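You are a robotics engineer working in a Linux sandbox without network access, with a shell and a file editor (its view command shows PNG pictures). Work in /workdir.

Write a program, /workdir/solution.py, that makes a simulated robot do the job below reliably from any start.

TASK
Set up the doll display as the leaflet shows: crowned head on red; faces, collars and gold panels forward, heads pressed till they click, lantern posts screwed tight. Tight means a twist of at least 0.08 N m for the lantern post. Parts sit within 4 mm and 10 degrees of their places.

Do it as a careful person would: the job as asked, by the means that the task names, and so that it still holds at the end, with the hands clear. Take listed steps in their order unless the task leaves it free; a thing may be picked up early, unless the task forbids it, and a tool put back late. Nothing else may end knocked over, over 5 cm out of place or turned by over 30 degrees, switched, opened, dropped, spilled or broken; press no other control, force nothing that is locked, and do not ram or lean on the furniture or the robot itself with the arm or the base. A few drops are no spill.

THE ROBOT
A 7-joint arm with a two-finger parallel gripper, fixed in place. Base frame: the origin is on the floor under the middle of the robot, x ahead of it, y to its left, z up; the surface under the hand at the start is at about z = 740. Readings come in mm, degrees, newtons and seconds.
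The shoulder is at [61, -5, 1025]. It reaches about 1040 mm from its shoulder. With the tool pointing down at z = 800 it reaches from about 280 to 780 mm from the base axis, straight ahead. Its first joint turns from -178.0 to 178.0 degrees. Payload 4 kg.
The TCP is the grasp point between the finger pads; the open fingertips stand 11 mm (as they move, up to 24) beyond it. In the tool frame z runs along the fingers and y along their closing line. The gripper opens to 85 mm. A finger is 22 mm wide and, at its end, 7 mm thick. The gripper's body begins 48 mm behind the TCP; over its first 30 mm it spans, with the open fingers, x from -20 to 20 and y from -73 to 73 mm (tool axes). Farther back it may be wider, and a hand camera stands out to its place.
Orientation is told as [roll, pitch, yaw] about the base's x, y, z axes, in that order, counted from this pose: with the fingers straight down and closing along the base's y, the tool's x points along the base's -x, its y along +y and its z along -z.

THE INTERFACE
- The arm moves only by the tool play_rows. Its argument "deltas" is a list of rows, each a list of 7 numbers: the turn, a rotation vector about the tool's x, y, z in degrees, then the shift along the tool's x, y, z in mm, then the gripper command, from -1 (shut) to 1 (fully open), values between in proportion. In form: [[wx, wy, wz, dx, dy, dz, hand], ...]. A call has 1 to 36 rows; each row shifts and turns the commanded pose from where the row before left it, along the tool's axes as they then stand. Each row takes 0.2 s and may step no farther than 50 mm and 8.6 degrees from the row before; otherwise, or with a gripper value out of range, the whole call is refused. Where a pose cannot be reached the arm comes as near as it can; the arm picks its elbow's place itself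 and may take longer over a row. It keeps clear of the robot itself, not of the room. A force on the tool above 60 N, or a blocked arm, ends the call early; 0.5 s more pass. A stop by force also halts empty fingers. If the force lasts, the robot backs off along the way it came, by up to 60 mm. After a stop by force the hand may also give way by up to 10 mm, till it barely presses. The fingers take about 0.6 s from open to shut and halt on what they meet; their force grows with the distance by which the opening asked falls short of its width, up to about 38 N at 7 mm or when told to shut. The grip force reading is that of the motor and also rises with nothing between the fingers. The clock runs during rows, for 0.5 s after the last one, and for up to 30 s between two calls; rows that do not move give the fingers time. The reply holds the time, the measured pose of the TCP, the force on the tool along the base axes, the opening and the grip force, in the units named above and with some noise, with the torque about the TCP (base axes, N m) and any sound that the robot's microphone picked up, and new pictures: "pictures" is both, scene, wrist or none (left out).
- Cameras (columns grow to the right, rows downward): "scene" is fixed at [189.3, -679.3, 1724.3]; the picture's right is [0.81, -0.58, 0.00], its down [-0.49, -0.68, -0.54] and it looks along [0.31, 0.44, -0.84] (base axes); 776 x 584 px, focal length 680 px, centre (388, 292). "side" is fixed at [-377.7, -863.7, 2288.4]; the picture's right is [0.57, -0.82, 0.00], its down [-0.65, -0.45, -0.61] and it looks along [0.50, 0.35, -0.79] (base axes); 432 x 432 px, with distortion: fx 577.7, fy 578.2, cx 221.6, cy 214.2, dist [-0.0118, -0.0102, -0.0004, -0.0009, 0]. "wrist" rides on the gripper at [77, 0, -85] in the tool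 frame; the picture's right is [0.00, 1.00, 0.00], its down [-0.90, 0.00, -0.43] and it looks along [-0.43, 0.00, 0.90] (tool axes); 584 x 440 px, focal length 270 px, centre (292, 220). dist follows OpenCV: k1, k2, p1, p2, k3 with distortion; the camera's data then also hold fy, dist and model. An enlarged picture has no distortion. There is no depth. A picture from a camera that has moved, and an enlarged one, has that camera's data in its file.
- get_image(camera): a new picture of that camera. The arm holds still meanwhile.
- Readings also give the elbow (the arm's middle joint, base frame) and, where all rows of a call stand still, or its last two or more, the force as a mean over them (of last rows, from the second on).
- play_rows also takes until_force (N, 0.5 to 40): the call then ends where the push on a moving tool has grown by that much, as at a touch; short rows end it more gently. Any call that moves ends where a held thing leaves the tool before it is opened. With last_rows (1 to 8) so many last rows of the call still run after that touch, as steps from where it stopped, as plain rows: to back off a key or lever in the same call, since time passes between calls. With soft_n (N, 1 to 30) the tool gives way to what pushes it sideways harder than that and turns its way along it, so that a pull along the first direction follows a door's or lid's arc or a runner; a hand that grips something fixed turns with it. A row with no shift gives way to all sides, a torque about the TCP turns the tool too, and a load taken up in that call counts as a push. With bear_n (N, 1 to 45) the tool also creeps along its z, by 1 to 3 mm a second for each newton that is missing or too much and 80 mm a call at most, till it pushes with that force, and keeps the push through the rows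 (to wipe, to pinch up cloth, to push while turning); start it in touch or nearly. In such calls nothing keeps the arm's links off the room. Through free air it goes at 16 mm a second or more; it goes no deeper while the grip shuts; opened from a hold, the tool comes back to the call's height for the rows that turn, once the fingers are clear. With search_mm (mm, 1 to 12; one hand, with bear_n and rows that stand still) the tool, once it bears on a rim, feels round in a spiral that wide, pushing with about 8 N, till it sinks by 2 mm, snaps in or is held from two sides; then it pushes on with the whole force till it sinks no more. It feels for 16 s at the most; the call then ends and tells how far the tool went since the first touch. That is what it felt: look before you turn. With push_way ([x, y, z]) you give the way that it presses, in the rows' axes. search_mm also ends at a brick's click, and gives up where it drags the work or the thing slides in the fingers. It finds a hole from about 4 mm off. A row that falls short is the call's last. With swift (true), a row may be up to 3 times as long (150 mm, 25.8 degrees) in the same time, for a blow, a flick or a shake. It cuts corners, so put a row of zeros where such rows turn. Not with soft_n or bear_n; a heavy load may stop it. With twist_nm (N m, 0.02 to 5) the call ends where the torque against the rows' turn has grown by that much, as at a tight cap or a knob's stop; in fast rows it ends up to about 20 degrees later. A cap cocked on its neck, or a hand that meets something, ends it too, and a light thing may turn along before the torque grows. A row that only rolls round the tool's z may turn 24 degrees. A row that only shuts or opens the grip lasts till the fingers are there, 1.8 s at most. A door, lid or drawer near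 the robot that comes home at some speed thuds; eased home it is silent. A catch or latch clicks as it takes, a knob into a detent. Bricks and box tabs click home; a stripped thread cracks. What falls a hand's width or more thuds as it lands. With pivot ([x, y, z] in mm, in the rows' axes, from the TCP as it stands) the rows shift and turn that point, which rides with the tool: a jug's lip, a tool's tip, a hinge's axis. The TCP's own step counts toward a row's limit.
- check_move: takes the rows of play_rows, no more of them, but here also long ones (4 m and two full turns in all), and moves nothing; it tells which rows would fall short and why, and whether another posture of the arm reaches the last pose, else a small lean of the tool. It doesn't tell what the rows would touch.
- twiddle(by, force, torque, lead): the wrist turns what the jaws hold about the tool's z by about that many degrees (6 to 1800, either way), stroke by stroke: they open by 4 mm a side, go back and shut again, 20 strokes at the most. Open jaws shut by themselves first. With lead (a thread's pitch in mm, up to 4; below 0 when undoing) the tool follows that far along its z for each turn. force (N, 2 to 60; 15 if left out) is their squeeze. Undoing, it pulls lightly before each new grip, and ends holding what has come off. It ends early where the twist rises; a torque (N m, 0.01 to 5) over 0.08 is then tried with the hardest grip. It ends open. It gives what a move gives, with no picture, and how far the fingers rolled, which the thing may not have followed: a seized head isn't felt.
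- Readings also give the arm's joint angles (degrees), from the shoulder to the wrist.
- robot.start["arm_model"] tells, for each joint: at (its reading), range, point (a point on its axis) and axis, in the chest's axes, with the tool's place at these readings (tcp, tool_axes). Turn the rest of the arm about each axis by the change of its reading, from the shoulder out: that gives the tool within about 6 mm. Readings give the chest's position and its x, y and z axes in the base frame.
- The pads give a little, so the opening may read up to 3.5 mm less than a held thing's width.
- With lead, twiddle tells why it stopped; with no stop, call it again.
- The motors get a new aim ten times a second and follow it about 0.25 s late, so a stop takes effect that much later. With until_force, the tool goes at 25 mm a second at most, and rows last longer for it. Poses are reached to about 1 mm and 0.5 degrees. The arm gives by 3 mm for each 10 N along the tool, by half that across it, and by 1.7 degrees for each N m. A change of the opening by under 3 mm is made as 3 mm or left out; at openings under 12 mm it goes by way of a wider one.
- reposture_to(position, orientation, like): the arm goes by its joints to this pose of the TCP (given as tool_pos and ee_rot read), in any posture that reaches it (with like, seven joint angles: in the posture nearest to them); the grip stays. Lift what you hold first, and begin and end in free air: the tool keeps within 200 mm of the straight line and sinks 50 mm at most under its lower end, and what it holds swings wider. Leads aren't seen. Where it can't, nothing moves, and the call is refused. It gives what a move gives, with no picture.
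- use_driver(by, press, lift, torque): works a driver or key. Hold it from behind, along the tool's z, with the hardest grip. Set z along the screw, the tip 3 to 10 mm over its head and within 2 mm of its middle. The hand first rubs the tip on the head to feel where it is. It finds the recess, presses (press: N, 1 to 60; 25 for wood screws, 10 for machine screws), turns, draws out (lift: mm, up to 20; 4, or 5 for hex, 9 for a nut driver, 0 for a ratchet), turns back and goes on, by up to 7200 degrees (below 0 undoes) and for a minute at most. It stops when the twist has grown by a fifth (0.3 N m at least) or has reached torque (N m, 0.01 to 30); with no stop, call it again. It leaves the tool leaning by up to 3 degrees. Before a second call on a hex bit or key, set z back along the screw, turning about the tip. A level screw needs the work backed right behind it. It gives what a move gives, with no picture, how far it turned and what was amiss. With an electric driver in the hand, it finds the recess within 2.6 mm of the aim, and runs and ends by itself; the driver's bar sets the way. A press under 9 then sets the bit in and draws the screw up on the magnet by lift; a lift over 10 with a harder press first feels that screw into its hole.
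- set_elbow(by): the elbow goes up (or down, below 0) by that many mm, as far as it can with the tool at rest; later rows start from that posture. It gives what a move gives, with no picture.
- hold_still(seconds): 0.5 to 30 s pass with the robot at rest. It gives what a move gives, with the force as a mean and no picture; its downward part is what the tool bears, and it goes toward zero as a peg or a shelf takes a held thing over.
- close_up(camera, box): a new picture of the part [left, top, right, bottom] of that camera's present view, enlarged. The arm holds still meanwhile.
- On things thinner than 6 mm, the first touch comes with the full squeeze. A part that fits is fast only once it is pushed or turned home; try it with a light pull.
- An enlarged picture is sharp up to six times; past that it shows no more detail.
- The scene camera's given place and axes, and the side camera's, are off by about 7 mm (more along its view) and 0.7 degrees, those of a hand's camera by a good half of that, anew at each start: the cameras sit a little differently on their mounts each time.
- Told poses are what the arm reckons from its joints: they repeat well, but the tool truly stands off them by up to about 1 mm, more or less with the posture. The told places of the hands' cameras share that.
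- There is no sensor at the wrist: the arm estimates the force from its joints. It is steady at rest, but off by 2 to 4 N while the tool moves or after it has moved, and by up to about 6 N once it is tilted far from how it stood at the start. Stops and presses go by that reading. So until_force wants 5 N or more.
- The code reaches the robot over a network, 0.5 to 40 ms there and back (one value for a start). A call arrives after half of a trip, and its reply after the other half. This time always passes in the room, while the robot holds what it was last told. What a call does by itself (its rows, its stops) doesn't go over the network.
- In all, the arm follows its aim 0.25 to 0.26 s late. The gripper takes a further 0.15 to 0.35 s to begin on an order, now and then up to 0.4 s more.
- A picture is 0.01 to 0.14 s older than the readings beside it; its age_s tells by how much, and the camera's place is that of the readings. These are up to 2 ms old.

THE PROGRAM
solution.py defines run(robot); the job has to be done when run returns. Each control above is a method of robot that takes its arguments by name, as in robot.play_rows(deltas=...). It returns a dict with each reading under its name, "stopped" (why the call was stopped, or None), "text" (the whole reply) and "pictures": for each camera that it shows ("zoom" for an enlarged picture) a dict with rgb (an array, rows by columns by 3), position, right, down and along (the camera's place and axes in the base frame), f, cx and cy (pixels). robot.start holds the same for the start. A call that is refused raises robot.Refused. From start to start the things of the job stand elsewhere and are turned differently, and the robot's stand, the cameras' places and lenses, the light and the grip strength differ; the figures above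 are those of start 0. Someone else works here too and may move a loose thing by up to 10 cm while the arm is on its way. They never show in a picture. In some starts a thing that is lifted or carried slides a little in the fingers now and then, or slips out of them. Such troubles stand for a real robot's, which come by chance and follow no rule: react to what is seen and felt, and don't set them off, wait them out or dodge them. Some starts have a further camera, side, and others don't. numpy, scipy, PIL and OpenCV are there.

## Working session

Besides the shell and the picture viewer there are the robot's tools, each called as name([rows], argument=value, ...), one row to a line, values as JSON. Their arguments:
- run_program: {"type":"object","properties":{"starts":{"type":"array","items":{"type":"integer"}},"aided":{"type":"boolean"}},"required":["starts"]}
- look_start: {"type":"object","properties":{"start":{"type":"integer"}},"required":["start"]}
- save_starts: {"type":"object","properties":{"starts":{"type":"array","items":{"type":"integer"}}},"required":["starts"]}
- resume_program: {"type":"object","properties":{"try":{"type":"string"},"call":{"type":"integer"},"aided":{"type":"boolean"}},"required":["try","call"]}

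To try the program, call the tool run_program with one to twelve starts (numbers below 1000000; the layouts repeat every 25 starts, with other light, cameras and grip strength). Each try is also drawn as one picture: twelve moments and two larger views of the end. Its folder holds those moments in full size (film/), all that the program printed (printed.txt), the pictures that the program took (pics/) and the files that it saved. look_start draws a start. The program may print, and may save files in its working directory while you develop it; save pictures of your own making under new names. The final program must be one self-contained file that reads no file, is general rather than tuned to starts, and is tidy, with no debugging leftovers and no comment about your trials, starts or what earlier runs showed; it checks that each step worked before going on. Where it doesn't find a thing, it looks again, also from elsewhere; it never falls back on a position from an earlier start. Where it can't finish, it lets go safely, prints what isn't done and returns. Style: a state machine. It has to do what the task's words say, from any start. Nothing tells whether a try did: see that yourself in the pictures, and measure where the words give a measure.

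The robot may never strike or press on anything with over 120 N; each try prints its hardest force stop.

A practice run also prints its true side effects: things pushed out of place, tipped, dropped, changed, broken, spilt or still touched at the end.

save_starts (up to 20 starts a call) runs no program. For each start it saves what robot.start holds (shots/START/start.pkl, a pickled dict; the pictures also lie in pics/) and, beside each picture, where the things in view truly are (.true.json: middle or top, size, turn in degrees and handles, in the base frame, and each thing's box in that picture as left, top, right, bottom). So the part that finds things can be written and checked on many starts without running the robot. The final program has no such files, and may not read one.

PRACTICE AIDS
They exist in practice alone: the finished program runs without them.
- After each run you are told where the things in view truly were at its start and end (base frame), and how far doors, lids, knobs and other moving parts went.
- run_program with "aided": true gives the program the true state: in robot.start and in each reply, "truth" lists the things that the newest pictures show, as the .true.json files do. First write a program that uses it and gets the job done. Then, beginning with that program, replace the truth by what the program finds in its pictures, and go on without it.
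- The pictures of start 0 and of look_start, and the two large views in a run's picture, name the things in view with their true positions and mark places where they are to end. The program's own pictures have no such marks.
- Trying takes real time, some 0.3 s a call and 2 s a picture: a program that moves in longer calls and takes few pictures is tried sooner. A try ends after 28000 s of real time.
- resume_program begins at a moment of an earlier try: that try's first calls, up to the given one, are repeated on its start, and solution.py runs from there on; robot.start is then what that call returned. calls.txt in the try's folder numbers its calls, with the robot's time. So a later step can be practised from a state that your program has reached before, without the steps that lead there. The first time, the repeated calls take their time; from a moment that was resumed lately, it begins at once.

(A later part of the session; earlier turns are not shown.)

```bash
cd /workdir && cat src/f_task.py
```

```text
# ---------------------------------------------------------------------------- the job

TOUCH = 7.0             # the force, in N, that counts as a touch
TIGHT = 0.15            # the twist, in N m, at which a post counts as tight
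MOST_TROUBLES = 9       # with one part, before the job is given up
MOST_STATES = 90        # likewise
# Where a part that has missed its holder is tried next: along the camera's view, and across it.
POKES = ((0, 0), (1.8, 0), (-1.8, 0), (0, 1.6), (0, -1.6), (3.6, 0), (-3.6, 0), (1.8, 1.8), (-1.8, -1.8), (1.8, -1.8), (-1.8, 1.8))
SLOT_POKES = tuple((across, 0) for across in (0, 0.6, -0.6, 1.2, -1.2, 1.8, -1.8))


@dataclass(eq=False)
class Job:
    kind: Kind
    seat: np.ndarray
    part: Thing = None
    placed: bool = False
    done: bool = False
    troubles: int = 0
    states: int = 0


class Builder:
    """The state machine. Each state is a method that returns the next one."""

    def __init__(self, robot):
        self.arm = Arm(robot)
        self.camera = Camera(self.arm)
        self.plinth, self.rack, self.block = Thing(PLINTH), Thing(RACK), Thing(BLOCK)
        self.fixtures = [self.plinth, self.rack, self.block, Thing(LEAFLET)]
        self.jobs = [Job(kind, seat) for kind, seat in LEAFLET_ORDER]
        self.parts = [Thing(job.kind) for job in self.jobs if job.kind is not PANEL]
        self.parts += [Thing(PANEL, slot, self.rack) for slot in RACK_SLOTS]
        self.job = self.jobs[0]
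        self.table = self.transfer = self.goal = None
        self.last_seen = {}
        self.set_up = False

    def run(self):
        state = self.survey
        while state and self.job.troubles <= MOST_TROUBLES and self.job.states <= MOST_STATES:
            self.job.states += 1
            try:
                state = state()
            except Exception as trouble:
                print(f"{self.job.kind.name}: {trouble}")
                self.job.troubles += 1
                state = self.recover
        if state:
            self.give_up()
        self.report()

    # ------------------------------------------------------------------------ what is known

    @property
    def things(self):
        return present(self.fixtures + self.parts)

    @property
    def others(self):
        return [thing for thing in self.things if thing is not self.job.part]

    @property
    def lost(self):
        return [thing for thing in self.fixtures + self.parts if thing.place is None]

    @property
    def holding(self):
        return self.job.part is not None and self.job.part.holder is self.arm

    def lose(self, thing):
        self.last_seen[thing] = Thing(thing.kind, thing.pose)
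        thing.place = thing.holder = None

    def check_hold(self):
        if self.holding and self.arm.gap < self.transfer.grip.width - 6:
            self.lose(self.job.part)
            raise Trouble("it slipped out of the fingers")

    def travel(self, pose, opening=None):
        """Goes through free air to a pose."""
        arm, load = self.arm, Thing(self.job.kind, self.job.part.place) if self.holding else None
        arm.opening = arm.opening if opening is None else opening
        path = route(arm.aim, pose, Obstacles(self.others if load else self.things), max(arm.gap, arm.opening), load)
        arrived = arm.follow(path, rest=1)
        self.check_hold()
        if not arrived:
            raise Trouble("the arm was stopped on its way")
        arm.straighten()

    def view_from(self, poses):
        """A picture from the first of these poses that the arm can get to."""
        for pose in poses:
            if Obstacles(self.others).room(pose, hand_boxes(FULL_GAP)) >= FREE:
                self.travel(pose, None if self.holding else FULL_GAP)
                return [self.camera.wide(self.things)]
        return []

    def look_round(self):
        """A picture from where the arm stands; the loose things that it shows to be gone count as lost."""
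        view = self.camera.wide(self.things)
        for thing in self.things:
            if thing.holder is None and is_gone(thing, view, self.things):
                print(f"the {thing.kind.name} has been moved")
                self.lose(thing)
        return view

    def refresh(self, stand, view):
        """Brings the pose of the plinth, the rack or the block up to date, if the view shows it."""
        if stand and stand.known and sights(stand, [view], self.things, 1):
            if best_fit(stand, [view], self.things, [leeway(stand, 2, 1), leeway(stand, 30, 10)]) < FAIR:
                self.lose(stand)

    def find(self, views, usual):
        """Looks in the views for what is lost: first for the large things, last for the dark ones."""
        def rank(thing):
            return 0 if thing is self.plinth else 1 if thing in self.fixtures else 2 + (thing.kind.colour == "black")

        rack_lost = not self.rack.known
        for _, group in itertools.groupby(sorted(self.lost, key=rank), key=rank):
            discover(list(group), views, self.fixtures + self.parts, self.table, usual)
        if rack_lost and self.rack.known:
            spin(self.rack, views, self.things, 180)

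    # ------------------------------------------------------------------------ finding things

    def survey(self):
        """Looks over the whole table, and calibrates the camera on the plinth."""
        arm = self.arm
        arm.go(raised(arm.aim, max(0, 1110 - arm.aim[2, 3])))
        bearing = np.clip(heading(arm.pose[:3, 3] - SHOULDER), -45, 75)
        arm.reposture(shift(*SHOULDER[:2]) @ turn("z", bearing) @ tool_at((480, 0, 1110), 180, 20))
        views = [view for pose in survey_poses(-5.0 * self.job.troubles) for view in self.view_from([pose])]
        self.table, self.plinth.place = table_outline(views), None
        discover([self.plinth], views, self.fixtures, self.table)
        if not self.plinth.known:
            raise Trouble("the plinth was not found")
        self.adjust_camera(views, 0)
        self.find(views, usual=True)
        for turn_by, tilts in ((-85, (10, 20, 30, 40)), (85, (10, 20, 30, 40)), (0, (35, 20))):
            views += self.view_from(viewpoints(self.plinth.pose[:3, 3], 290, turn_by, tilts))
        self.adjust_camera(views, 3)
        self.find(views, usual=True)
        self.set_up = True
        return self.search if self.lost else self.choose

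    def adjust_camera(self, views, least):
        self.camera.mount, self.plinth.pose = calibrate(self.plinth, views, least)
        for view in views:
            view.set_mount(self.camera.mount)

    def search(self):
        """Looks for lost things: from several sides where they were last, then all over the table."""
        places = [seen.centre * [1, 1, 0] + TABLE_Z * UP for seen in self.last_seen.values()]
        rounds = [[viewpoints(place, distance, turn_by, tilts) for place in places]
                  for distance, turn_by, tilts in ((340, 0, (10, 20, 30)), (340, 70, (10, 25, 35)), (420, -70, (10, 25, 35)))]
        rounds.append([[pose] for pose in survey_poses(12 - 3 * self.job.troubles)])
        views = []
        for stations in rounds:
            if self.lost and stations:
                views += [view for poses in stations for view in self.view_from(poses)]
                self.find(views, usual=False)
        self.last_seen.clear()
        return self.choose

    # ------------------------------------------------------------------------ taking a part

    def choose(self):
        """Takes up the leaflet's next part; of several like ones, the farthest."""
        job = next((job for job in self.jobs if not job.done), None)
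        if job is None:
            return self.inspect
        self.job = job
        if job.part is None:
            taken = [other.part for other in self.jobs]
            job.part = max((part for part in self.parts if part.kind is job.kind and part not in taken),
                           key=lambda part: np.linalg.norm(part.centre - SHOULDER) if part.known else 0)
        if not (job.part.known and self.plinth.known):
            raise Trouble("it or the plinth was not found")
        return self.screw if job.placed else self.plan

    def stopovers(self):
        """Holders with poses where the part can be set down, to be taken anew."""
        part, kind = self.job.part, self.job.kind
        stand, seats = (self.rack, RACK_SLOTS) if kind is PANEL else (self.block, BLOCK_HOLES)
        if kind in (PANEL, *HEADS, *TREES) and stand.known:
            filled = [rider.place[:2, 3] for rider in riders_of(stand, self.things)]
            seats = [seat for seat in seats if all(np.linalg.norm(seat[:2, 3] - place) > 20 for place in filled)]
            yield stand, [stand.pose @ seat @ turn("z", yaw) for seat in seats for yaw in range(0, 360, 180 if kind is PANEL else 30)]
        places = free_spots(part.centre, self.others, self.table)
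        for rest in sorted(kind.rests[:4], key=lean):
            if lean(rest) < 135:
                yield None, [shift(*place) @ turn("z", yaw) @ rest for place in places for yaw in range(0, 360, 30)]

    def plan(self):
        """Plans the part's way to its seat; failing that, to a stopover, if possible one that leads there."""
        part, kind, others = self.job.part, self.job.kind, self.others
        seats, held = alike(kind, self.plinth.pose @ self.job.seat), self.transfer.grip if self.holding else None

        def options():
            yield self.plinth, plan_transfer(part, seats, others, held)
            for choosy in (True, False):
                for holder, poses in self.stopovers():
                    while transfer := plan_transfer(part, poses, others, held):
                        if not choosy or plan_transfer(Thing(kind, transfer.goal), seats, others):
                            yield holder, transfer
                        poses = [pose for pose in poses if max(mismatch(kind, pose, transfer.goal)) > 10]

        for holder, transfer in options():
            if transfer:
                self.transfer, self.goal = transfer, Thing(kind, transfer.goal)
                self.goal.hand_over(holder)
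                return self.carry if held else self.approach
        raise Trouble("there is no room to grasp it")

    def approach(self):
        """Goes above the part and looks at it closely."""
        part, expected = self.job.part, self.job.part.pose
        self.travel(raised(expected @ self.transfer.grasp, APPROACH), self.transfer.gaps[0])
        view = self.look_round()
        self.refresh(part.holder, view)
        if not self.last_seen:
            self.identify(part, view)
        if self.last_seen:
            return self.search
        part.pose = matched(part.kind, part.pose, expected)
        distance, angle = mismatch(part.kind, part.pose, expected)
        return self.plan if distance > 2.5 or angle > 4 else self.grip

    def identify(self, part, view):
        """Finds a part's exact pose and which way its front is turned; of a head, also whether it is the right one."""
        others = self.others
        if part.holder is None:
            best_fit(part, [view], others, [leeway(part, 2, 4), leeway(part, 8, 15)])
        close, start = [self.camera.zoom(view, part)], part.pose
        quality = pinpoint(part, close, others)
        for other in self.parts:
            if other is not part and {other.kind, part.kind} == set(HEADS) and other.holder is None:
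                twin = Thing(other.kind, start)
                if pinpoint(twin, close, others) > max(quality, FAIR):
                    part.holder, part.place, other.place = None, other.place, twin.place
                    raise Trouble("it was the other head")
        if quality < FAIR:
            self.lose(part)

    def grip(self):
        arm, part, grip = self.arm, self.job.part, self.transfer.grip
        tool = part.pose @ self.transfer.grasp
        arm.settle(raised(tool, 24), stride=30)
        if not arm.go(tool, stride=5, until_force=TOUCH + 2) and arm.pose[2, 3] > tool[2, 3] + 2.5:
            raise Trouble("the fingers met something on their way down")
        arm.set_fingers(0)
        if not -4.5 < arm.gap - grip.width < 2.5:
            arm.set_fingers(self.transfer.gaps[0])
            raise Trouble("the fingers did not close on it as they should")
        part.hand_over(arm)
        part.place = shift(0, -apply(part.place, (0, 0, grip.height))[1]) @ part.place
        arm.go(raised(arm.aim, APPROACH), stride=25)
        self.check_hold()
        return self.carry

    # ------------------------------------------------------------------------ setting it in

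    @property
    def lead(self):
        """How far above its goal the part meets what is to hold it."""
        return {None: 0, self.rack: 22, self.block: 15}.get(self.goal.holder, self.job.kind.lead)

    def tool_for(self, pose):
        return pose @ inverse(self.job.part.place)

    def height(self):
        return self.job.part.pose[2, 3] - self.goal.pose[2, 3]

    def carry(self):
        """Brings the part above its goal, and looks where the holder is and how the part lies in the fingers."""
        part, holder, grip = self.job.part, self.goal.holder, self.transfer.grip
        self.travel(raised(self.tool_for(self.goal.pose), self.lead + HOVER))
        view = self.look_round()
        self.refresh(holder, view)
        if self.last_seen:
            return self.search
        quality = fit_held(part, self.camera.zoom(view, part), self.things, grip)
        self.check_hold()
        if quality < FAIR:
            raise Trouble("it could not be made out in the fingers")
        change = np.abs(difference(self.tool_for(self.goal.pose), self.transfer.goal @ self.transfer.grasp))
        return self.plan if change[:3].max() > 6 or change[3:].max() > 7 else self.insert

    def insert(self):
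        """Lowers the part by touch, and tries nearby where it lands on the rim."""
        arm, kind = self.arm, self.job.kind
        arm.clicked, home = False, kind.proud * (self.goal.holder is self.plinth) + 2.5
        along = self.goal.pose[:3, 1] if kind is PANEL else self.goal.pose[:3, 3] - (arm.pose @ self.camera.mount)[:3, 3]
        for poke in SLOT_POKES if kind is PANEL else POKES:
            goal = shift(*apply(turn("z", heading(along)), (*poke, 0))) @ self.goal.pose
            if kind is not PANEL:
                arm.settle(raised(self.tool_for(goal), self.lead + 3), stride=10)
            elif not self.hook_in(goal):
                continue
            for force in (TOUCH, TOUCH, TOUCH + 5):
                arm.go(raised(arm.aim, -self.height() - 3), stride=2.5, until_force=force)
                self.check_hold()
                if self.height() < home:
                    return self.press if kind in HEADS and self.goal.holder is self.plinth else self.release
                if abs(self.height() - self.lead) < 1.5:
                    break
            stuck = self.height() < self.lead - 2.5
            arm.go(raised(arm.aim, self.lead + 3 - self.height()), stride=10)
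            if stuck:
                break
        raise Trouble("it did not go into its place")

    def hook_in(self, goal):
        """Dips a panel's outer corner into its slot, slides it to the slot's end and rights the panel there."""
        arm, side = self.arm, np.sign(self.goal.place[0, 3]) or 1
        corner = shift(side * PANEL.shape.bounds[1, 0])

        def tool(inward, height, angle):
            return self.tool_for(goal @ shift(-side * inward, 0, height) @ corner @ turn("y", side * angle) @ inverse(corner))

        arm.settle(tool(3, self.lead + 2.5, 3), stride=10)
        arm.go(tool(3, self.lead - 3.2, 3), stride=1.5, until_force=TOUCH)
        if (self.job.part.pose @ corner)[2, 3] > goal[2, 3] + self.lead - 1.5:
            arm.go(raised(arm.aim, 3))
            return False
        arm.follow([tool(-1.3, self.lead - 3, 3), tool(-1.3, self.lead - 3, 0), tool(0, self.lead - 4, 0)], stride=2, sweep=1)
        return True

    def press(self):
        """Presses a head till it clicks."""
        for force in (18, 24, 30):
            if not self.arm.clicked:
                self.arm.go(raised(self.arm.aim, -12), stride=1.5, until_force=force)
                self.arm.go(raised(self.arm.aim, 1.5))
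        if not self.arm.clicked:
            raise Trouble("it did not click")
        return self.release

    def release(self):
        part, goal = self.job.part, self.goal
        part.holder, part.place = goal.holder, goal.place
        if part.kind is POST and goal.holder:
            part.pose = raised(part.pose, POST.proud)
        self.arm.set_fingers(self.transfer.gaps[1])
        self.arm.go(raised(self.arm.aim, APPROACH), stride=20)
        if goal.holder is self.plinth:
            return self.verify
        self.job.troubles += 1
        return self.plan

    def is_seated(self, part, view):
        """Whether a part shows in its place; if it shows near it, it is known to be there from now on."""
        seat, close = part.pose, [self.camera.zoom(view, part)]
        if fit(part, close, self.things, (1.5, 1.5, 2, 2, 2, 4 * (part.kind.period > 0))) < FAIR:
            part.pose = seat
            return None
        distance, angle = mismatch(part.kind, part.pose, seat)
        if distance < 3.5 and angle < 8:
            part.pose = seat
        return distance < 3.5 and angle < 8

    def verify(self):
        job, view = self.job, self.camera.wide(self.things)
        fit(self.plinth, [view], self.things, leeway(self.plinth, 2, 1))
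        seated = self.is_seated(job.part, view)
        for turn_by in (0, 70):
            for view in self.view_from(viewpoints(job.part.centre, 240, turn_by)) if not seated else ():
                seated = self.is_seated(job.part, view)
        if seated is None:
            self.lose(job.part)
        if not seated:
            raise Trouble("it does not sit in its place")
        job.placed, job.done = True, job.kind is not POST
        return self.choose

    def screw(self):
        """Turns a post down by its cup, stroke by stroke, till it holds against the fingers."""
        arm, post, grip = self.arm, self.job.part, POST.grips[0]
        pitch, yaws = plan_strokes(post, self.others)
        grasp = grip.tool(yaws[0], pitch)
        self.travel(raised(post.pose @ grasp, APPROACH), grip.width + SLACK)
        view = self.look_round()
        self.refresh(self.plinth, view)
        if self.last_seen:
            return self.search
        start = raised(post.pose @ grasp, -POST.proud / 2)
        arm.settle(raised(start, 20), stride=30)
        if not arm.go(start, stride=5, until_force=TOUCH + 2) and arm.pose[2, 3] > start[2, 3] + 2.5:
            raise Trouble("the fingers met something on their way down")
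        angles, sweep = (yaws[0] - yaws[1:], 8.4) if pitch else (yaws[0] - yaws[:0:-3][::-1], 23.0)

        def roll(sign):
            return arm.follow([arm.aim @ inverse(grasp) @ turn("z", sign * angle) @ grasp for angle in angles], sweep=sweep)

        for _ in range(int(2400 / angles[-1]) + 1):
            arm.set_fingers(0)
            if not -4.5 < arm.gap - grip.width < 2.5:
                arm.set_fingers(grip.width + SLACK)
                self.job.placed = False
                self.lose(post)
                raise Trouble("it is no longer on its stud")
            if not roll(-1):
                raise Trouble("the hand was stopped as it turned")
            arm.follow([], rest=3)
            twist = arm.twist(post.centre)
            arm.set_fingers(grip.width + SLACK, rest=4)
            if twist - arm.twist(post.centre) > TIGHT:
                post.pose = raised(post.pose, -POST.proud)
                self.job.done = True
                return self.choose
            if not roll(1):
                raise Trouble("the hand was stopped as it turned")
            arm.settle(start)
        raise Trouble("it did not get tight")

    # ------------------------------------------------------------------------ troubles, and the end

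    def recover(self):
        """Rises clear, and takes the job up again from what is known."""
        if not self.set_up:
            return self.survey
        self.check_hold()
        if not self.holding and self.job.kind is POST and self.job.placed:
            self.arm.set_fingers(POST.grips[0].width + SLACK)
        self.arm.straighten()
        if np.isfinite(strain(raised(self.arm.aim, 30))):
            self.arm.go(raised(self.arm.aim, 30), stride=15)
        needed = self.plinth.known and (self.job.part is None or self.job.part.known)
        return self.choose if needed and not self.last_seen else self.search

    def inspect(self):
        """Looks at the finished display from the front."""
        for view in self.view_from(viewpoints(self.plinth.pose[:3, 3] + 40 * UP, 340, 0, (30, 20, 40))):
            fit(self.plinth, [view], self.things, leeway(self.plinth, 2, 1))
        return None

    def give_up(self):
        """Sets down what the hand holds."""
        try:
            if self.holding:
                spot = free_spots(self.job.part.centre, self.others, self.table)[0]
                self.travel(shift(*spot + 90 * UP - self.job.part.centre) @ self.arm.aim)
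        except (Trouble, self.arm.robot.Refused) as trouble:
            print(trouble)
        try:
            if self.holding:
                self.arm.go(raised(self.arm.aim, TABLE_Z - self.job.part.centre[2]), stride=4, until_force=TOUCH)
                self.arm.set_fingers(self.transfer.gaps[0])
            self.arm.go(raised(self.arm.aim, 80), stride=20)
        except (Trouble, self.arm.robot.Refused) as trouble:
            print(trouble)

    def report(self):
        undone = [job.kind.name for job in self.jobs if not job.done]
        print("Not done: " + ", ".join(undone) if undone else "The display is set up.")


def run(robot):
    Builder(robot).run()
```

```bash
cd /workdir && cat src/d_vision.py
```

```text
# ---------------------------------------------------------------------------- seeing
# A colour is told against the table's: log brightness, log red over green, log green over blue.

COLOUR_AXES = np.array([[1 / 3, 1, 0], [1 / 3, -1, 1], [1 / 3, 0, -1]], np.float32)
COLOURS = {                                    # mean and spread
    "table": ((-0.05, 0.0, 0.01), (0.2, 0.035, 0.04)),
    "white": ((0.25, 0.06, 0.11), (0.22, 0.045, 0.055)),
    "black": ((-1.3, 0.03, 0.04), (0.42, 0.1, 0.08)),
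    "wood": ((-0.1, 0.24, 0.36), (0.3, 0.09, 0.09)),
    "gold": ((-0.2, 0.22, 0.6), (0.45, 0.1, 0.22)),
    "gilt": ((-0.25, 0.2, 0.8), (0.3, 0.07, 0.13)),
    "felt": ((-0.74, 0.98, 0.0), (0.25, 0.17, 0.06)),
    "rush": ((-0.32, -0.03, 0.45), (0.22, 0.04, 0.08)),
    "red": ((-0.8, 1.1, 0.12), (0.45, 0.45, 0.15)),
    "blue": ((-0.7, -0.28, -0.45), (0.4, 0.17, 0.2)),
    "green": ((-0.7, -0.42, 0.5), (0.32, 0.2, 0.14)),
    "pink": ((0.0, 0.46, -0.05), (0.27, 0.13, 0.06)),
    "bark": ((-1.0, 0.22, 0.15), (0.35, 0.1, 0.1)),
}
MATERIALS = list(COLOURS)
FAIR = 0.3                                     # the least quality of a fit that confirms a thing
GOOD = 0.42                                    # the least with which a thing is newly found
CELL = 4.0
RANDOM = np.random.default_rng(0)


def likeness(colours, material):
    """From 0 to 1, how well colours (three planes) go with a material."""
    distance = sum(((plane - mean) / spread) ** 2 for plane, mean, spread in zip(colours, *COLOURS[material]))
    return 1 / (1 + (distance / 6) ** 2)


class View:
    """A picture of the hand camera, with the pose of the tool and the opening of the fingers."""

    def __init__(self, picture, tool, gap, mount):
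        self.rgb = cv2.GaussianBlur(picture["rgb"].astype(np.float32), (0, 0), 0.7)
        self.focal, self.centre = picture["f"], np.array([picture["cx"], picture["cy"]]) - 0.5
        self.tool, self.grains = tool, {}
        self.set_mount(mount)
        boxes = hand_boxes(gap)[:4]
        boxes[0, 0, 1], boxes[2, 0, 2], boxes[3, 1, 2] = gap / 2 - 1.4, -50, -48
        self.fingers = [Box(high - low, "black", shift(*(low + high)[:2] / 2 * [1, side], low[2]))
                        for low, high in boxes for side in (-1, 1)]
        self.inside = np.pad(np.ones(np.subtract(self.rgb.shape[:2], 6), bool), 3).ravel()
        self.open = self.inside & ~self.covered([apply(tool @ box.pose, box.corners) for box in self.fingers])

    def set_mount(self, mount):
        self.pose = self.tool @ mount
        self.local, self.eye = inverse(self.pose), self.pose[:3, 3]

    def project(self, points, local=None):
        seen = apply(self.local if local is None else local, points)
        return self.centre + self.focal * seen[..., :2] / np.maximum(seen[..., 2:], 1)

    def scale(self, point):
        """Pixels for each mm at a point."""
        return self.focal / np.linalg.norm(point - self.eye)

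    def covered(self, clouds):
        """The pixels within the hulls of these clouds of points."""
        mask = np.zeros(self.rgb.shape[:2], np.uint8)
        for cloud in clouds:
            cv2.fillConvexPoly(mask, cv2.convexHull(self.project(cloud).clip(-9000, 9000).astype(np.int32)), 1)
        return mask.ravel() > 0

    def cells(self, points, poses=np.eye(4)):
        """The pixels, counted row by row, of points at one pose or at many; on the border if they are outside."""
        frames = (self.local @ poses)[..., :3, :].astype(np.float32)
        seen = frames.reshape(-1, 4) @ np.c_[points, np.ones(len(points))].T.astype(np.float32)
        x, y, z = np.moveaxis(seen.reshape(frames.shape[:-1] + (len(points),)), -2, 0)
        scale, (rows, columns) = np.float32(self.focal) / np.maximum(z, 1), self.rgb.shape[:2]
        u, v = (self.centre + 0.5).astype(np.float32)
        return (y * scale + v).clip(0, rows - 1).astype(np.int32) * columns + (x * scale + u).clip(0, columns - 1).astype(np.int32)

    def shows(self, points, things):
        """Which points are in the picture and hidden neither by the fingers nor by these things."""
        shown = self.inside[self.cells(points)]
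        for solids, pose in [(self.fingers, self.tool)] + [(thing.kind.shape.solids, thing.pose) for thing in things]:
            local = inverse(pose)
            shown[shown] = ~hidden(solids, apply(local, points[shown]), apply(local, self.eye))
        return shown

    def table_tone(self, things=()):
        """The colour of the table in this picture, if enough of it shows."""
        x, y = np.mgrid[-900:900:7.0, -900:900:7.0].reshape(2, -1)
        near = (np.hypot(x, y) > 250) & (np.hypot(x, y) < 900)
        cells = self.cells(np.c_[x + SHOULDER[0], y, 0 * x + TABLE_Z][near])
        bare = self.open & ~self.covered([apply(thing.pose, thing.kind.shape.hull) for thing in things])
        tones = self.rgb.reshape(-1, 3)[cells[bare[cells]]]
        grey = (np.ptp(np.log(tones + 8), axis=1) < 0.35) & (tones.mean(axis=1) > 50)
        return np.median(tones[grey], axis=0) if grey.sum() > max(40, 0.15 * len(tones)) else None

    def set_tone(self, tone):
        """Given the table's colour, rates each pixel, in per cent, as each material."""
        self.tone = tone
        self.colours = np.log((self.rgb / tone.astype(np.float32) + 0.06) / 1.06) @ COLOUR_AXES
        planes = self.colours.reshape(-1, 3).T.copy()
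        self.ratings = np.array([100 * likeness(planes, material) for material in MATERIALS]).astype(np.int8)
        self.ratings[1:] -= self.ratings[0] // 2

    def grain(self, blur):
        """For each pixel, the direction across the edges near it (as a doubled angle) and how clear it is."""
        blur = 2.0 ** round(np.log2(np.clip(blur, 1, 16)))
        if blur not in self.grains:
            levels = cv2.GaussianBlur(self.colours * np.float32([1, 0.7, 0.7]), (0, 0), 0.5 * blur)
            dy, dx = (blur * np.gradient(levels, axis=k) for k in (0, 1))
            xx, yy, xy = (cv2.GaussianBlur(np.einsum("ijk,ijk->ij", a, b), (0, 0), 0.7 * blur).ravel()
                          for a, b in ((dx, dx), (dy, dy), (dx, dy)))
            self.grains[blur] = self.inside * (xx - yy + 2j * xy) / (xx + yy + 0.06 ** 2)
        return self.grains[blur]

    def normals(self, points, tangents):
        along = unit(self.project(points + 0.1 * tangents) - self.project(points))
        return np.c_[-along[:, 1], along[:, 0]]

    def find_edges(self, points, tangents, reach):
        """Looks across the edges of a model for those of the picture, up to so many pixels away.
        Gives which were found, their pixels and their normals."""
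        pixels, normals = self.project(points), self.normals(points, tangents)
        offsets = np.arange(-np.ceil(reach) - 1.5, np.ceil(reach) + 1.6, 0.5)
        profiles = 0
        for side in (-1.5, 0, 1.5):
            grid = (pixels + side * normals[:, ::-1] * [1, -1])[:, None] + offsets[:, None] * normals[:, None]
            profiles += cv2.remap(self.rgb, *np.moveaxis(grid, -1, 0).astype(np.float32), cv2.INTER_CUBIC) / 3
        slopes = np.linalg.norm(profiles[:, 2:] - profiles[:, :-2], axis=-1)
        left, middle, right, offsets = slopes[:, :-2], slopes[:, 1:-1], slopes[:, 2:], offsets[2:-2]
        merit = (middle >= left) * (middle > right) * (middle > 4) * middle * np.exp(-(offsets / reach) ** 2)
        best = np.arange(len(points)), merit.argmax(axis=1)
        curvature = np.minimum(left - 2 * middle + right, -1e-6)[best]
        offset = offsets[best[1]] + 0.25 * (left - right)[best] / curvature
        return (merit[best] > 0) & (abs(offset) < reach), pixels + offset[:, None] * normals, normals


class Patches:
    """Spots of known colour on a thing and on what it holds, in its frame."""

    def __init__(self, thing, riders, count, view=None, others=()):
        """There are about so many of them. Given a view, only those that show in it are kept."""
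        spacing = 2.0 ** np.clip(np.round(np.log2(2.2 * thing.kind.shape.radius / np.sqrt(count))), 0, 4)
        rows, materials = [], []
        for member, place in [(thing, np.eye(4))] + [(rider, rider.place) for rider in riders]:
            points, normals, areas, names = member.kind.shape.surface(spacing)
            rows.append(np.c_[apply(place, points), normals @ place[:3, :3].T, areas])
            materials += list(names)
        rows, keep = np.vstack(rows), np.array(materials) != "any"
        keep &= RANDOM.random(len(rows)) < count / len(rows)
        if view is not None:
            points = apply(thing.pose, rows[:, :3])
            facing = np.sum(rows[:, 3:6] @ thing.pose[:3, :3].T * unit(view.eye - points), axis=1)
            keep &= facing > 0.2
            total = rows[keep, 6] @ facing[keep]
            keep[keep] = view.shows(points[keep], [thing, *riders, *others])
            self.share = rows[keep, 6] @ facing[keep] / (total + 1e-6)
        self.points, self.normals, self.areas = (rows[keep, k].astype(np.float32) for k in (np.s_[:3], np.s_[3:6], 6))
        self.materials = np.array([MATERIALS.index(name) for name in np.array(materials)[keep]], int)
        self.sighted, self.plain = view is not None, thing.kind.plain

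    def agreement(self, poses, view):
        """For each pose, the sum of how well the colours agree, and the sum of the weights."""
        eyes = np.einsum("nji,nj->ni", poses[:, :3, :3], view.eye - poses[:, :3, 3]).astype(np.float32)
        facing = (eyes @ self.normals.T - np.sum(self.points * self.normals, axis=1)) / np.linalg.norm(eyes, axis=1)[:, None]
        cells = view.cells(self.points, poses)
        weights = np.maximum(facing - 0.15, 0) * (view.inside if self.sighted else view.open)[cells]
        return np.array([weights * view.ratings[self.materials, cells] @ self.areas / 100 / self.plain, weights @ self.areas])


class Sight:
    """What a view should show of a thing near its present pose."""

    def __init__(self, thing, view, things):
        others = [other for other in things if other is not thing and may_hide(other, thing, view.eye)]
        riders = riders_of(thing, things)
        self.view, self.patches = view, Patches(thing, riders, 1500, view, others)
        lines = []
        for member in [thing] + riders * (thing.kind is RACK):
            points, tangents = member.kind.shape.edges(apply(inverse(member.pose), view.eye))
            shown = view.shows(apply(member.pose, points), [other for other in [thing] + others if other is not member])
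            place = inverse(thing.pose) @ member.pose
            lines.append((apply(place, points[shown]), tangents[shown] @ place[:3, :3].T))
        self.points, self.tangents = (np.vstack(column) for column in zip(*lines))
        self.scale, self.turned = view.scale(thing.centre), self.tangents @ thing.pose[:3, :3].T
        self.across = (view.normals(apply(thing.pose, self.points), self.turned) @ [1, -1j]) ** 2
        self.extent = len(np.unique(view.project(apply(thing.pose, self.points)) // (2.5 * self.scale), axis=0))
        self.weight = self.patches.agreement(thing.pose[None], view)[1] + 1e-6

    def merit(self, poses, blur):
        """For each pose, how well the colours and how well the edges (blurred by so many mm) agree.
        A pose in which less of the thing shows gains nothing by that."""
        agreed, weight = self.patches.agreement(poses, self.view)
        step = len(self.points) // 250 + 1
        edges = np.real(self.view.grain(blur * self.scale)[self.view.cells(self.points[::step], poses)] * self.across[::step])
        return np.array([(agreed + 0.4 * (self.weight - weight)) / self.weight, edges.mean(axis=1)])

    def match(self, pose, reach):
        """The model's points that have an edge in the picture, with its pixels and normals."""
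        found, pixels, normals = self.view.find_edges(apply(pose, self.points), self.turned, reach)
        return self.points[found], pixels[found], normals[found]

    def snugness(self, pose):
        """How much of the model's edges lies right on edges of the picture."""
        points, pixels, normals = self.match(pose, max(2.0, 0.4 * self.scale))
        misses = np.sum((pixels - self.view.project(apply(pose, points))) * normals, axis=1) / max(0.5, 0.12 * self.scale)
        return np.sum(1 / (1 + misses ** 2)) / len(self.points) * np.sqrt(self.extent)


def riders_of(thing, things):
    return [other for other in things if other.holder is thing]


def may_hide(other, thing, eye):
    a, b = other.centre - eye, thing.centre - eye
    widths = [np.degrees(np.arcsin(min(1, t.kind.shape.radius / np.linalg.norm(ray)))) for t, ray in ((other, a), (thing, b))]
    return angle_between(a, b) < sum(widths) or max(widths) == 90


def by_sight(thing, views):
    """The views, with those first that show a thing whole and large."""
    def worth(view):
        return np.mean(view.open[view.cells(thing.kind.shape.hull, thing.pose)]) ** 2 * view.scale(thing.centre)

    return sorted(views, key=worth, reverse=True)


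def sights(thing, views, things, most):
    seen = [Sight(thing, view, things) for view in by_sight(thing, views)[:most + 1]]
    seen = [sight for sight in seen if sight.patches.share > (0.02 if thing.kind is PLINTH else 0.15) and len(sight.points) > 12]
    return sorted(seen, key=lambda sight: -sight.patches.share * sight.scale)[:most]


def fit(thing, views, things, spread, frame=None, most=3):
    """Moves a thing to where its model agrees best with the views, and tells how well, from 0 to 1.
    spread tells how far off it may be along and about the axes of the frame."""
    frame = free_frame(thing) if frame is None else frame
    spread, rest = np.array(spread) + 1e-4, inverse(frame) @ thing.pose
    radius = thing.kind.shape.radius

    def at(steps):
        return frame @ motion(steps) @ rest

    step, scatter, extents = np.zeros(6), np.diag(spread ** 2), []
    for stage in range(3):
        seen = sights(thing, views, things, most)
        if not seen:
            return 0.0
        extents.append(np.mean([sight.extent for sight in seen]))
        weights = np.array([sight.patches.share for sight in seen])
        weights /= weights.sum()
        blur = max(0.3, 0.4 * max(*spread[:3], np.radians(max(spread[3:])) * radius / 2) / 4 ** stage)
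        for _ in range(5 * (stage < 2)):
            steps = step + RANDOM.normal(size=(90, 6)) @ np.linalg.cholesky(scatter).T
            merit = sum(w * sight.merit(at(steps), blur).sum(axis=0) for w, sight in zip(weights, seen))
            best = steps[np.argsort(0.01 * np.sum((steps / spread) ** 2, axis=1) - merit)[:12]]
            step, scatter = best.mean(axis=0), 0.3 * scatter + 0.9 * np.cov(best.T)
        thing.pose = at(step)
    for reach in (1.0, 0.7, 0.5, 0.4):
        information, pull = np.diag(spread ** -2), -step / spread ** 2
        poses = at(step + np.vstack([np.zeros(6), 0.01 * np.eye(6)]))
        for sight in seen:
            span = reach * max(3.5, 1.5 * sight.scale)
            points, pixels, normals = sight.match(poses[0], span)
            misses = np.array([np.sum((pixels - sight.view.project(apply(pose, points))) * normals, axis=1) for pose in poses])
            slopes = (misses[0] - misses[1:]) / 0.01
            trust = 1 / (1 + (3 * misses[0] / span) ** 2) ** 2 / span ** 2
            information += slopes * trust @ slopes.T
            pull += slopes * trust @ misses[0]
        step = step + np.linalg.solve(information, pull)
    thing.pose = at(step)
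    merit = sum(w * sight.merit(thing.pose[None], 0.4)[:, 0] for w, sight in zip(weights, seen))
    return np.sqrt(np.prod(np.maximum(merit, 0)) * min(1, extents[-1] / extents[0]))


def best_fit(thing, views, things, spreads, frame=None):
    """Fits a thing with each of these spreads, and keeps the first result unless a later one is clearly better."""
    start, quality, pose = thing.pose, 0.0, thing.pose
    for spread in spreads:
        thing.pose = start
        trial = fit(thing, views, things, spread, frame)
        if trial > 1.08 * quality:
            quality, pose = trial, thing.pose
    thing.pose = pose
    return quality


def fit_held(part, view, things, grip):
    """Fits a part that is in the fingers, where it may have slid or swung."""
    def frame():
        return shift(*apply(part.pose, (0, 0, grip.height)) - view.tool[:3, 3]) @ view.tool

    start, pivot, results = part.pose, frame(), [(0.0, 0.0, part.pose)]
    for sunk, swung in ((0, 0), (0, 12), (0, -12), (5, 0), (10, 0), (5, 25), (5, -25), (16, 0)):
        part.pose = raised(pivot @ turn("y", swung) @ inverse(pivot) @ start, -sunk)
        if sunk or swung:
            fit(part, [view], things, (3, 0.7, 3, 2, 7, 2), frame())
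        quality = fit(part, [view], things, (1.5, 0.7, 1.5, 2, 3, 2), frame())
        for sight in sights(part, [view], things, 1):
            results.append((sight.snugness(part.pose) * quality * (1 if sunk or swung else 1.25), quality, part.pose))
    _, quality, part.pose = max(results, key=lambda result: result[0])
    return quality


def spin(thing, views, things, step=5):
    """Turns a thing about its own axis to where its colours agree best."""
    poses = np.array([thing.pose @ turn("z", angle) for angle in range(0, 360, step)])
    patches = Patches(thing, riders_of(thing, things), 6000)
    agreed, weight = sum(patches.agreement(poses, view) for view in views)
    thing.pose = poses[np.argmax(agreed / (weight + 1e-6))]


def pinpoint(part, views, things):
    """Fits a part that rests near its present pose, but may be turned anyhow about its own axis."""
    for _ in range(2 if part.kind.period == 360 and part.kind is not PANEL else 0):
        spin(part, views, things)
        fit(part, views, things, leeway(part, 1.5, 5))
    return fit(part, views, things, leeway(part, 1, 3))


def is_gone(thing, view, things):
    """Whether a view shows that a thing is no longer in its place."""
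    return any(sight.patches.share > 0.4 and sight.scale > 0.55
               and np.prod(np.maximum(sight.merit(thing.pose[None], 2.0), 0)) < 0.2 ** 2
               for sight in sights(thing, [view], things, 1))


def free_frame(thing):
    """An upright frame at the point about which a thing turns; its x runs along the axis of one that lies."""
    pivot = apply(thing.pose, (0, 0, thing.kind.grips[-1].height)) if thing.kind.grips else thing.centre
    return shift(*pivot) @ turn("z", heading(thing.pose[:3, 2 if 30 < lean(thing.pose) < 150 else 0]))


def leeway(thing, shift_by, turn_by):
    """The spread for fitting a thing that rests on something."""
    if 30 < lean(thing.pose) < 150:
        rolls = thing.kind.period == 360 and thing.kind is not PANEL
        return shift_by, shift_by, 0.5, 2 * turn_by * rolls, 1.0 + 0.5 * turn_by * rolls, turn_by
    return shift_by, shift_by, 0, 0, 0, turn_by * (thing.kind.period > 0)


def ground(points, things):
    """The height of the flat top that lies under each point."""
    heights = np.full(np.shape(points)[:-1], TABLE_Z)
    for thing in things:
        if thing.kind in (PLINTH, BLOCK):
            above = (np.abs(apply(inverse(thing.pose), points)[..., :2]) < thing.kind.shape.bounds[1, :2]).all(axis=-1)
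            heights = np.where(above, thing.pose[2, 3] + (20 if thing.kind is BLOCK else 0), heights)
    return heights


def recognise(thing, views, things, rests, reach):
    """Fits a thing that is near its present place, in any of these ways of resting and turned anyhow."""
    kind, (x, y, _) = thing.kind, apply(thing.pose, thing.kind.patch)
    patches, best_views = Patches(thing, riders_of(thing, things), 300), by_sight(thing, views)[:3]
    rests = np.array([shift(*-apply(rest, kind.patch)[:2]) @ rest for rest in rests])
    count, height = 3000, ground(thing.centre, [other for other in things if other is not thing])
    steps, ways = np.tile([x, y, height, 0, 0, 0], (count, 1)), RANDOM.integers(len(rests), size=count)
    spread = np.array([reach, reach, 0, 0, 0, 360])
    for stage in range(3):
        steps = steps + RANDOM.normal(size=(count, 6)) * spread
        poses = motion(steps) @ rests[ways]
        agreed, weight = sum(patches.agreement(poses, view) for view in best_views)
        merit = agreed / (weight + 0.1 * weight.max() + 1e-6)
        order, count = np.argsort(-merit)[:150], 1500
        steps, ways = np.repeat(steps[order], 10, axis=0), np.repeat(ways[order], 10)
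        spread = np.array([reach / 4, reach / 4, 0, 0, 0, 16]) / (1 + stage)
    tried, results = [], [(0.0, thing.pose)]
    for k in order[merit[order] > max(0.25, 0.85 * merit.max())]:
        if len(tried) < 4 and all(mismatch(kind, poses[k], pose)[1] > 40 for pose in tried):
            thing.pose = poses[k]
            tried.append(poses[k])
            results.append((fit(thing, views, things, leeway(thing, 2 + kind.shape.radius / 16, 10)), thing.pose))
    quality, thing.pose = max(results, key=lambda result: result[0])
    return quality


def floor_plan(height):
    """A grid of points over all that the arm reaches."""
    x, y = np.mgrid[-200:1100:CELL, -1000:1000:CELL]
    return np.stack([x, y, 0 * x + TABLE_Z + height], axis=-1)


def table_outline(views):
    """The corners of the table's top, as far as the views show it."""
    grid, sums = floor_plan(0), 0
    for view in views:
        cells = view.cells(grid.reshape(-1, 3)).reshape(grid.shape[:2])
        sums += view.open[cells] * (view.ratings[0, cells] - 50.0)
    labels, _ = ndimage.label(ndimage.binary_opening(sums > 25, iterations=4))
    largest = np.bincount(labels[labels > 0], minlength=2).argmax()
    return cv2.convexHull(grid[labels == largest, :2].astype(np.float32))


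def inset(table, point):
    """How far a point lies within the table's outline."""
    return cv2.pointPolygonTest(table, (float(point[0]), float(point[1])), True)


def explained(view, things):
    """For each pixel, from 0 to 1, how surely it shows the table or one of these things."""
    clouds = [apply(thing.pose, thing.kind.shape.hull) for thing in things if thing.kind is not PLINTH]
    known = view.ratings[0] / 100
    for pose in [thing.pose for thing in things if thing.kind is PLINTH]:
        felt = view.covered([apply(pose, rectangle(302, 162, np.eye(4))[0])])
        known = np.where(felt, view.ratings[MATERIALS.index("felt")] / 70, known + view.covered([apply(pose, PLINTH.shape.hull)]))
        clouds += [apply(pose, solid.surface(8.0)[0][:, :3]) for solid in PLINTH.shape.solids[1:]]
    return np.clip(known + view.covered(clouds), 0, 1)


def spots(kind, views, things, table):
    """Places where a patch of a kind's colour stands apart and is none of the known things, the best first."""
    grid = floor_plan(0)
    grid[..., 2] = ground(grid, things) + apply(kind.rests[0], kind.patch)[2] + 5
    sums = np.zeros((3, grid.size // 3))
    for view in views:
        cells = view.cells(grid.reshape(-1, 3))
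        shown = view.open[cells]
        cells = cells[shown]
        known = explained(view, things)[cells]
        patch = np.maximum(view.ratings[MATERIALS.index(kind.colour), cells] / 100, 0) * (1 - known)
        sums[:, shown] += [patch, known, np.ones(len(known))]
    patch, known = (sums[:2] / np.maximum(sums[2], 1)).reshape(2, *grid.shape[:2])
    top = cv2.fillConvexPoly(np.zeros(patch.shape), ((table[:, 0] - grid[0, 0, :2]) / CELL)[:, ::-1].astype(np.int32), 1)
    patch, known = patch * top, np.maximum(known, 1 - top)
    span = int(min(kind.shape.radius + 20, 130) / CELL)
    response = ndimage.gaussian_filter(patch, kind.patch_radius / CELL / 2) * (0.05 + ndimage.uniform_filter(known, 2 * span) ** 2)
    peaks = (response == ndimage.maximum_filter(response, span)) & (response > 0.01)
    return grid[peaks][np.argsort(-response[peaks])]


def overlap(thing, things):
    """The share of a thing's surface that lies within other things."""
    points = apply(thing.pose, thing.kind.shape.surface(4.0)[0][::3])
    points = (points + thing.centre) / 2
    return np.mean(np.any([solid.contains(apply(inverse(other.pose), points))
                           for other in things for solid in other.kind.shape.solids] + [points[:, 2] < TABLE_Z], axis=0))


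def discover(lost, views, things, table, usual=True):
    """Looks for those of the things whose places are unknown, and places the ones that it finds."""
    options = []
    for kind, thing in {thing.kind: thing for thing in lost}.items():
        rests = kind.rests[:kind.usual] if usual else kind.rests
        for spot in spots(kind, views, present(things), table)[:sum(other.kind is kind for other in lost) + 4]:
            thing.place = shift(*spot[:2] - apply(rests[0], kind.patch)[:2], TABLE_Z) @ rests[0]
            options.append((recognise(thing, views, present(things), rests, 5 + kind.patch_radius / 3), kind, thing.place))
            thing.place = None
    for quality, kind, pose in sorted(options, key=lambda option: -option[0]):
        thing = next((thing for thing in lost if thing.kind is kind and not thing.known), None)
        if thing and quality > GOOD and overlap(Thing(kind, pose), present(things)) < 0.2:
            thing.place = pose


def present(things):
    return [thing for thing in things if thing.known]


def calibrate(plinth, views, least):
    """The camera's true mount on the hand and the plinth's pose, from at least so many views of the plinth."""
    matches = []
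    for view in views:
        seen = Thing(PLINTH, plinth.pose)
        if fit(seen, [view], [], (5, 5, 5, 0.4, 0.4, 1)) > FAIR:
            sight = Sight(seen, view, [])
            if sight.patches.share > 0.35:
                matches.append((view, *sight.match(seen.pose, 1.5)))
    if len(matches) < least:
        raise Trouble("the plinth did not show well enough to calibrate the camera")

    def model(x):
        return CAMERA @ motion(x[:6]), nudged(plinth.pose, [*x[6:8], 0, 0, 0, x[8]])

    def misses(x):
        mount, pose = model(x)
        rows = [np.sum((pixels - view.project(points, inverse(view.tool @ mount) @ pose)) * normals, axis=1)
                for view, points, pixels, normals in matches]
        return np.concatenate(rows + [x / [1, 1, 1, 0.1, 0.1, 0.1, 9, 9, 9]])

    x = least_squares(misses, np.zeros(9), loss="soft_l1").x
    return model(x)


class Camera:
    """The camera on the hand."""

    def __init__(self, arm):
        self.arm, self.mount, self.tone = arm, CAMERA, np.full(3, 128.0)

    def wide(self, things):
        view = View(self.arm.picture(), self.arm.pose, self.arm.gap, self.mount)
        tone = view.table_tone(things)
        self.tone = self.tone if tone is None else tone
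        view.set_tone(self.tone)
        return view

    def zoom(self, wide, thing):
        """An enlarged view of a thing, from where the wide one was taken."""
        pixels, size = wide.project(apply(thing.pose, thing.kind.shape.hull)), np.array(wide.rgb.shape[1::-1])
        extent = size * np.clip(np.max((np.ptp(pixels, axis=0) + 16 * wide.scale(thing.centre)) / size), 1 / 6, 1)
        corner = np.clip((pixels.min(axis=0) + pixels.max(axis=0) - extent) / 2, 0, size - extent)
        left, top, right, bottom = box = np.r_[corner, corner + extent].astype(int).tolist()
        view = View(self.arm.picture(box), self.arm.pose, self.arm.gap, self.mount)
        view.set_tone(wide.tone * view.rgb.mean() / wide.rgb[top:bottom, left:right].mean())
        return view
```

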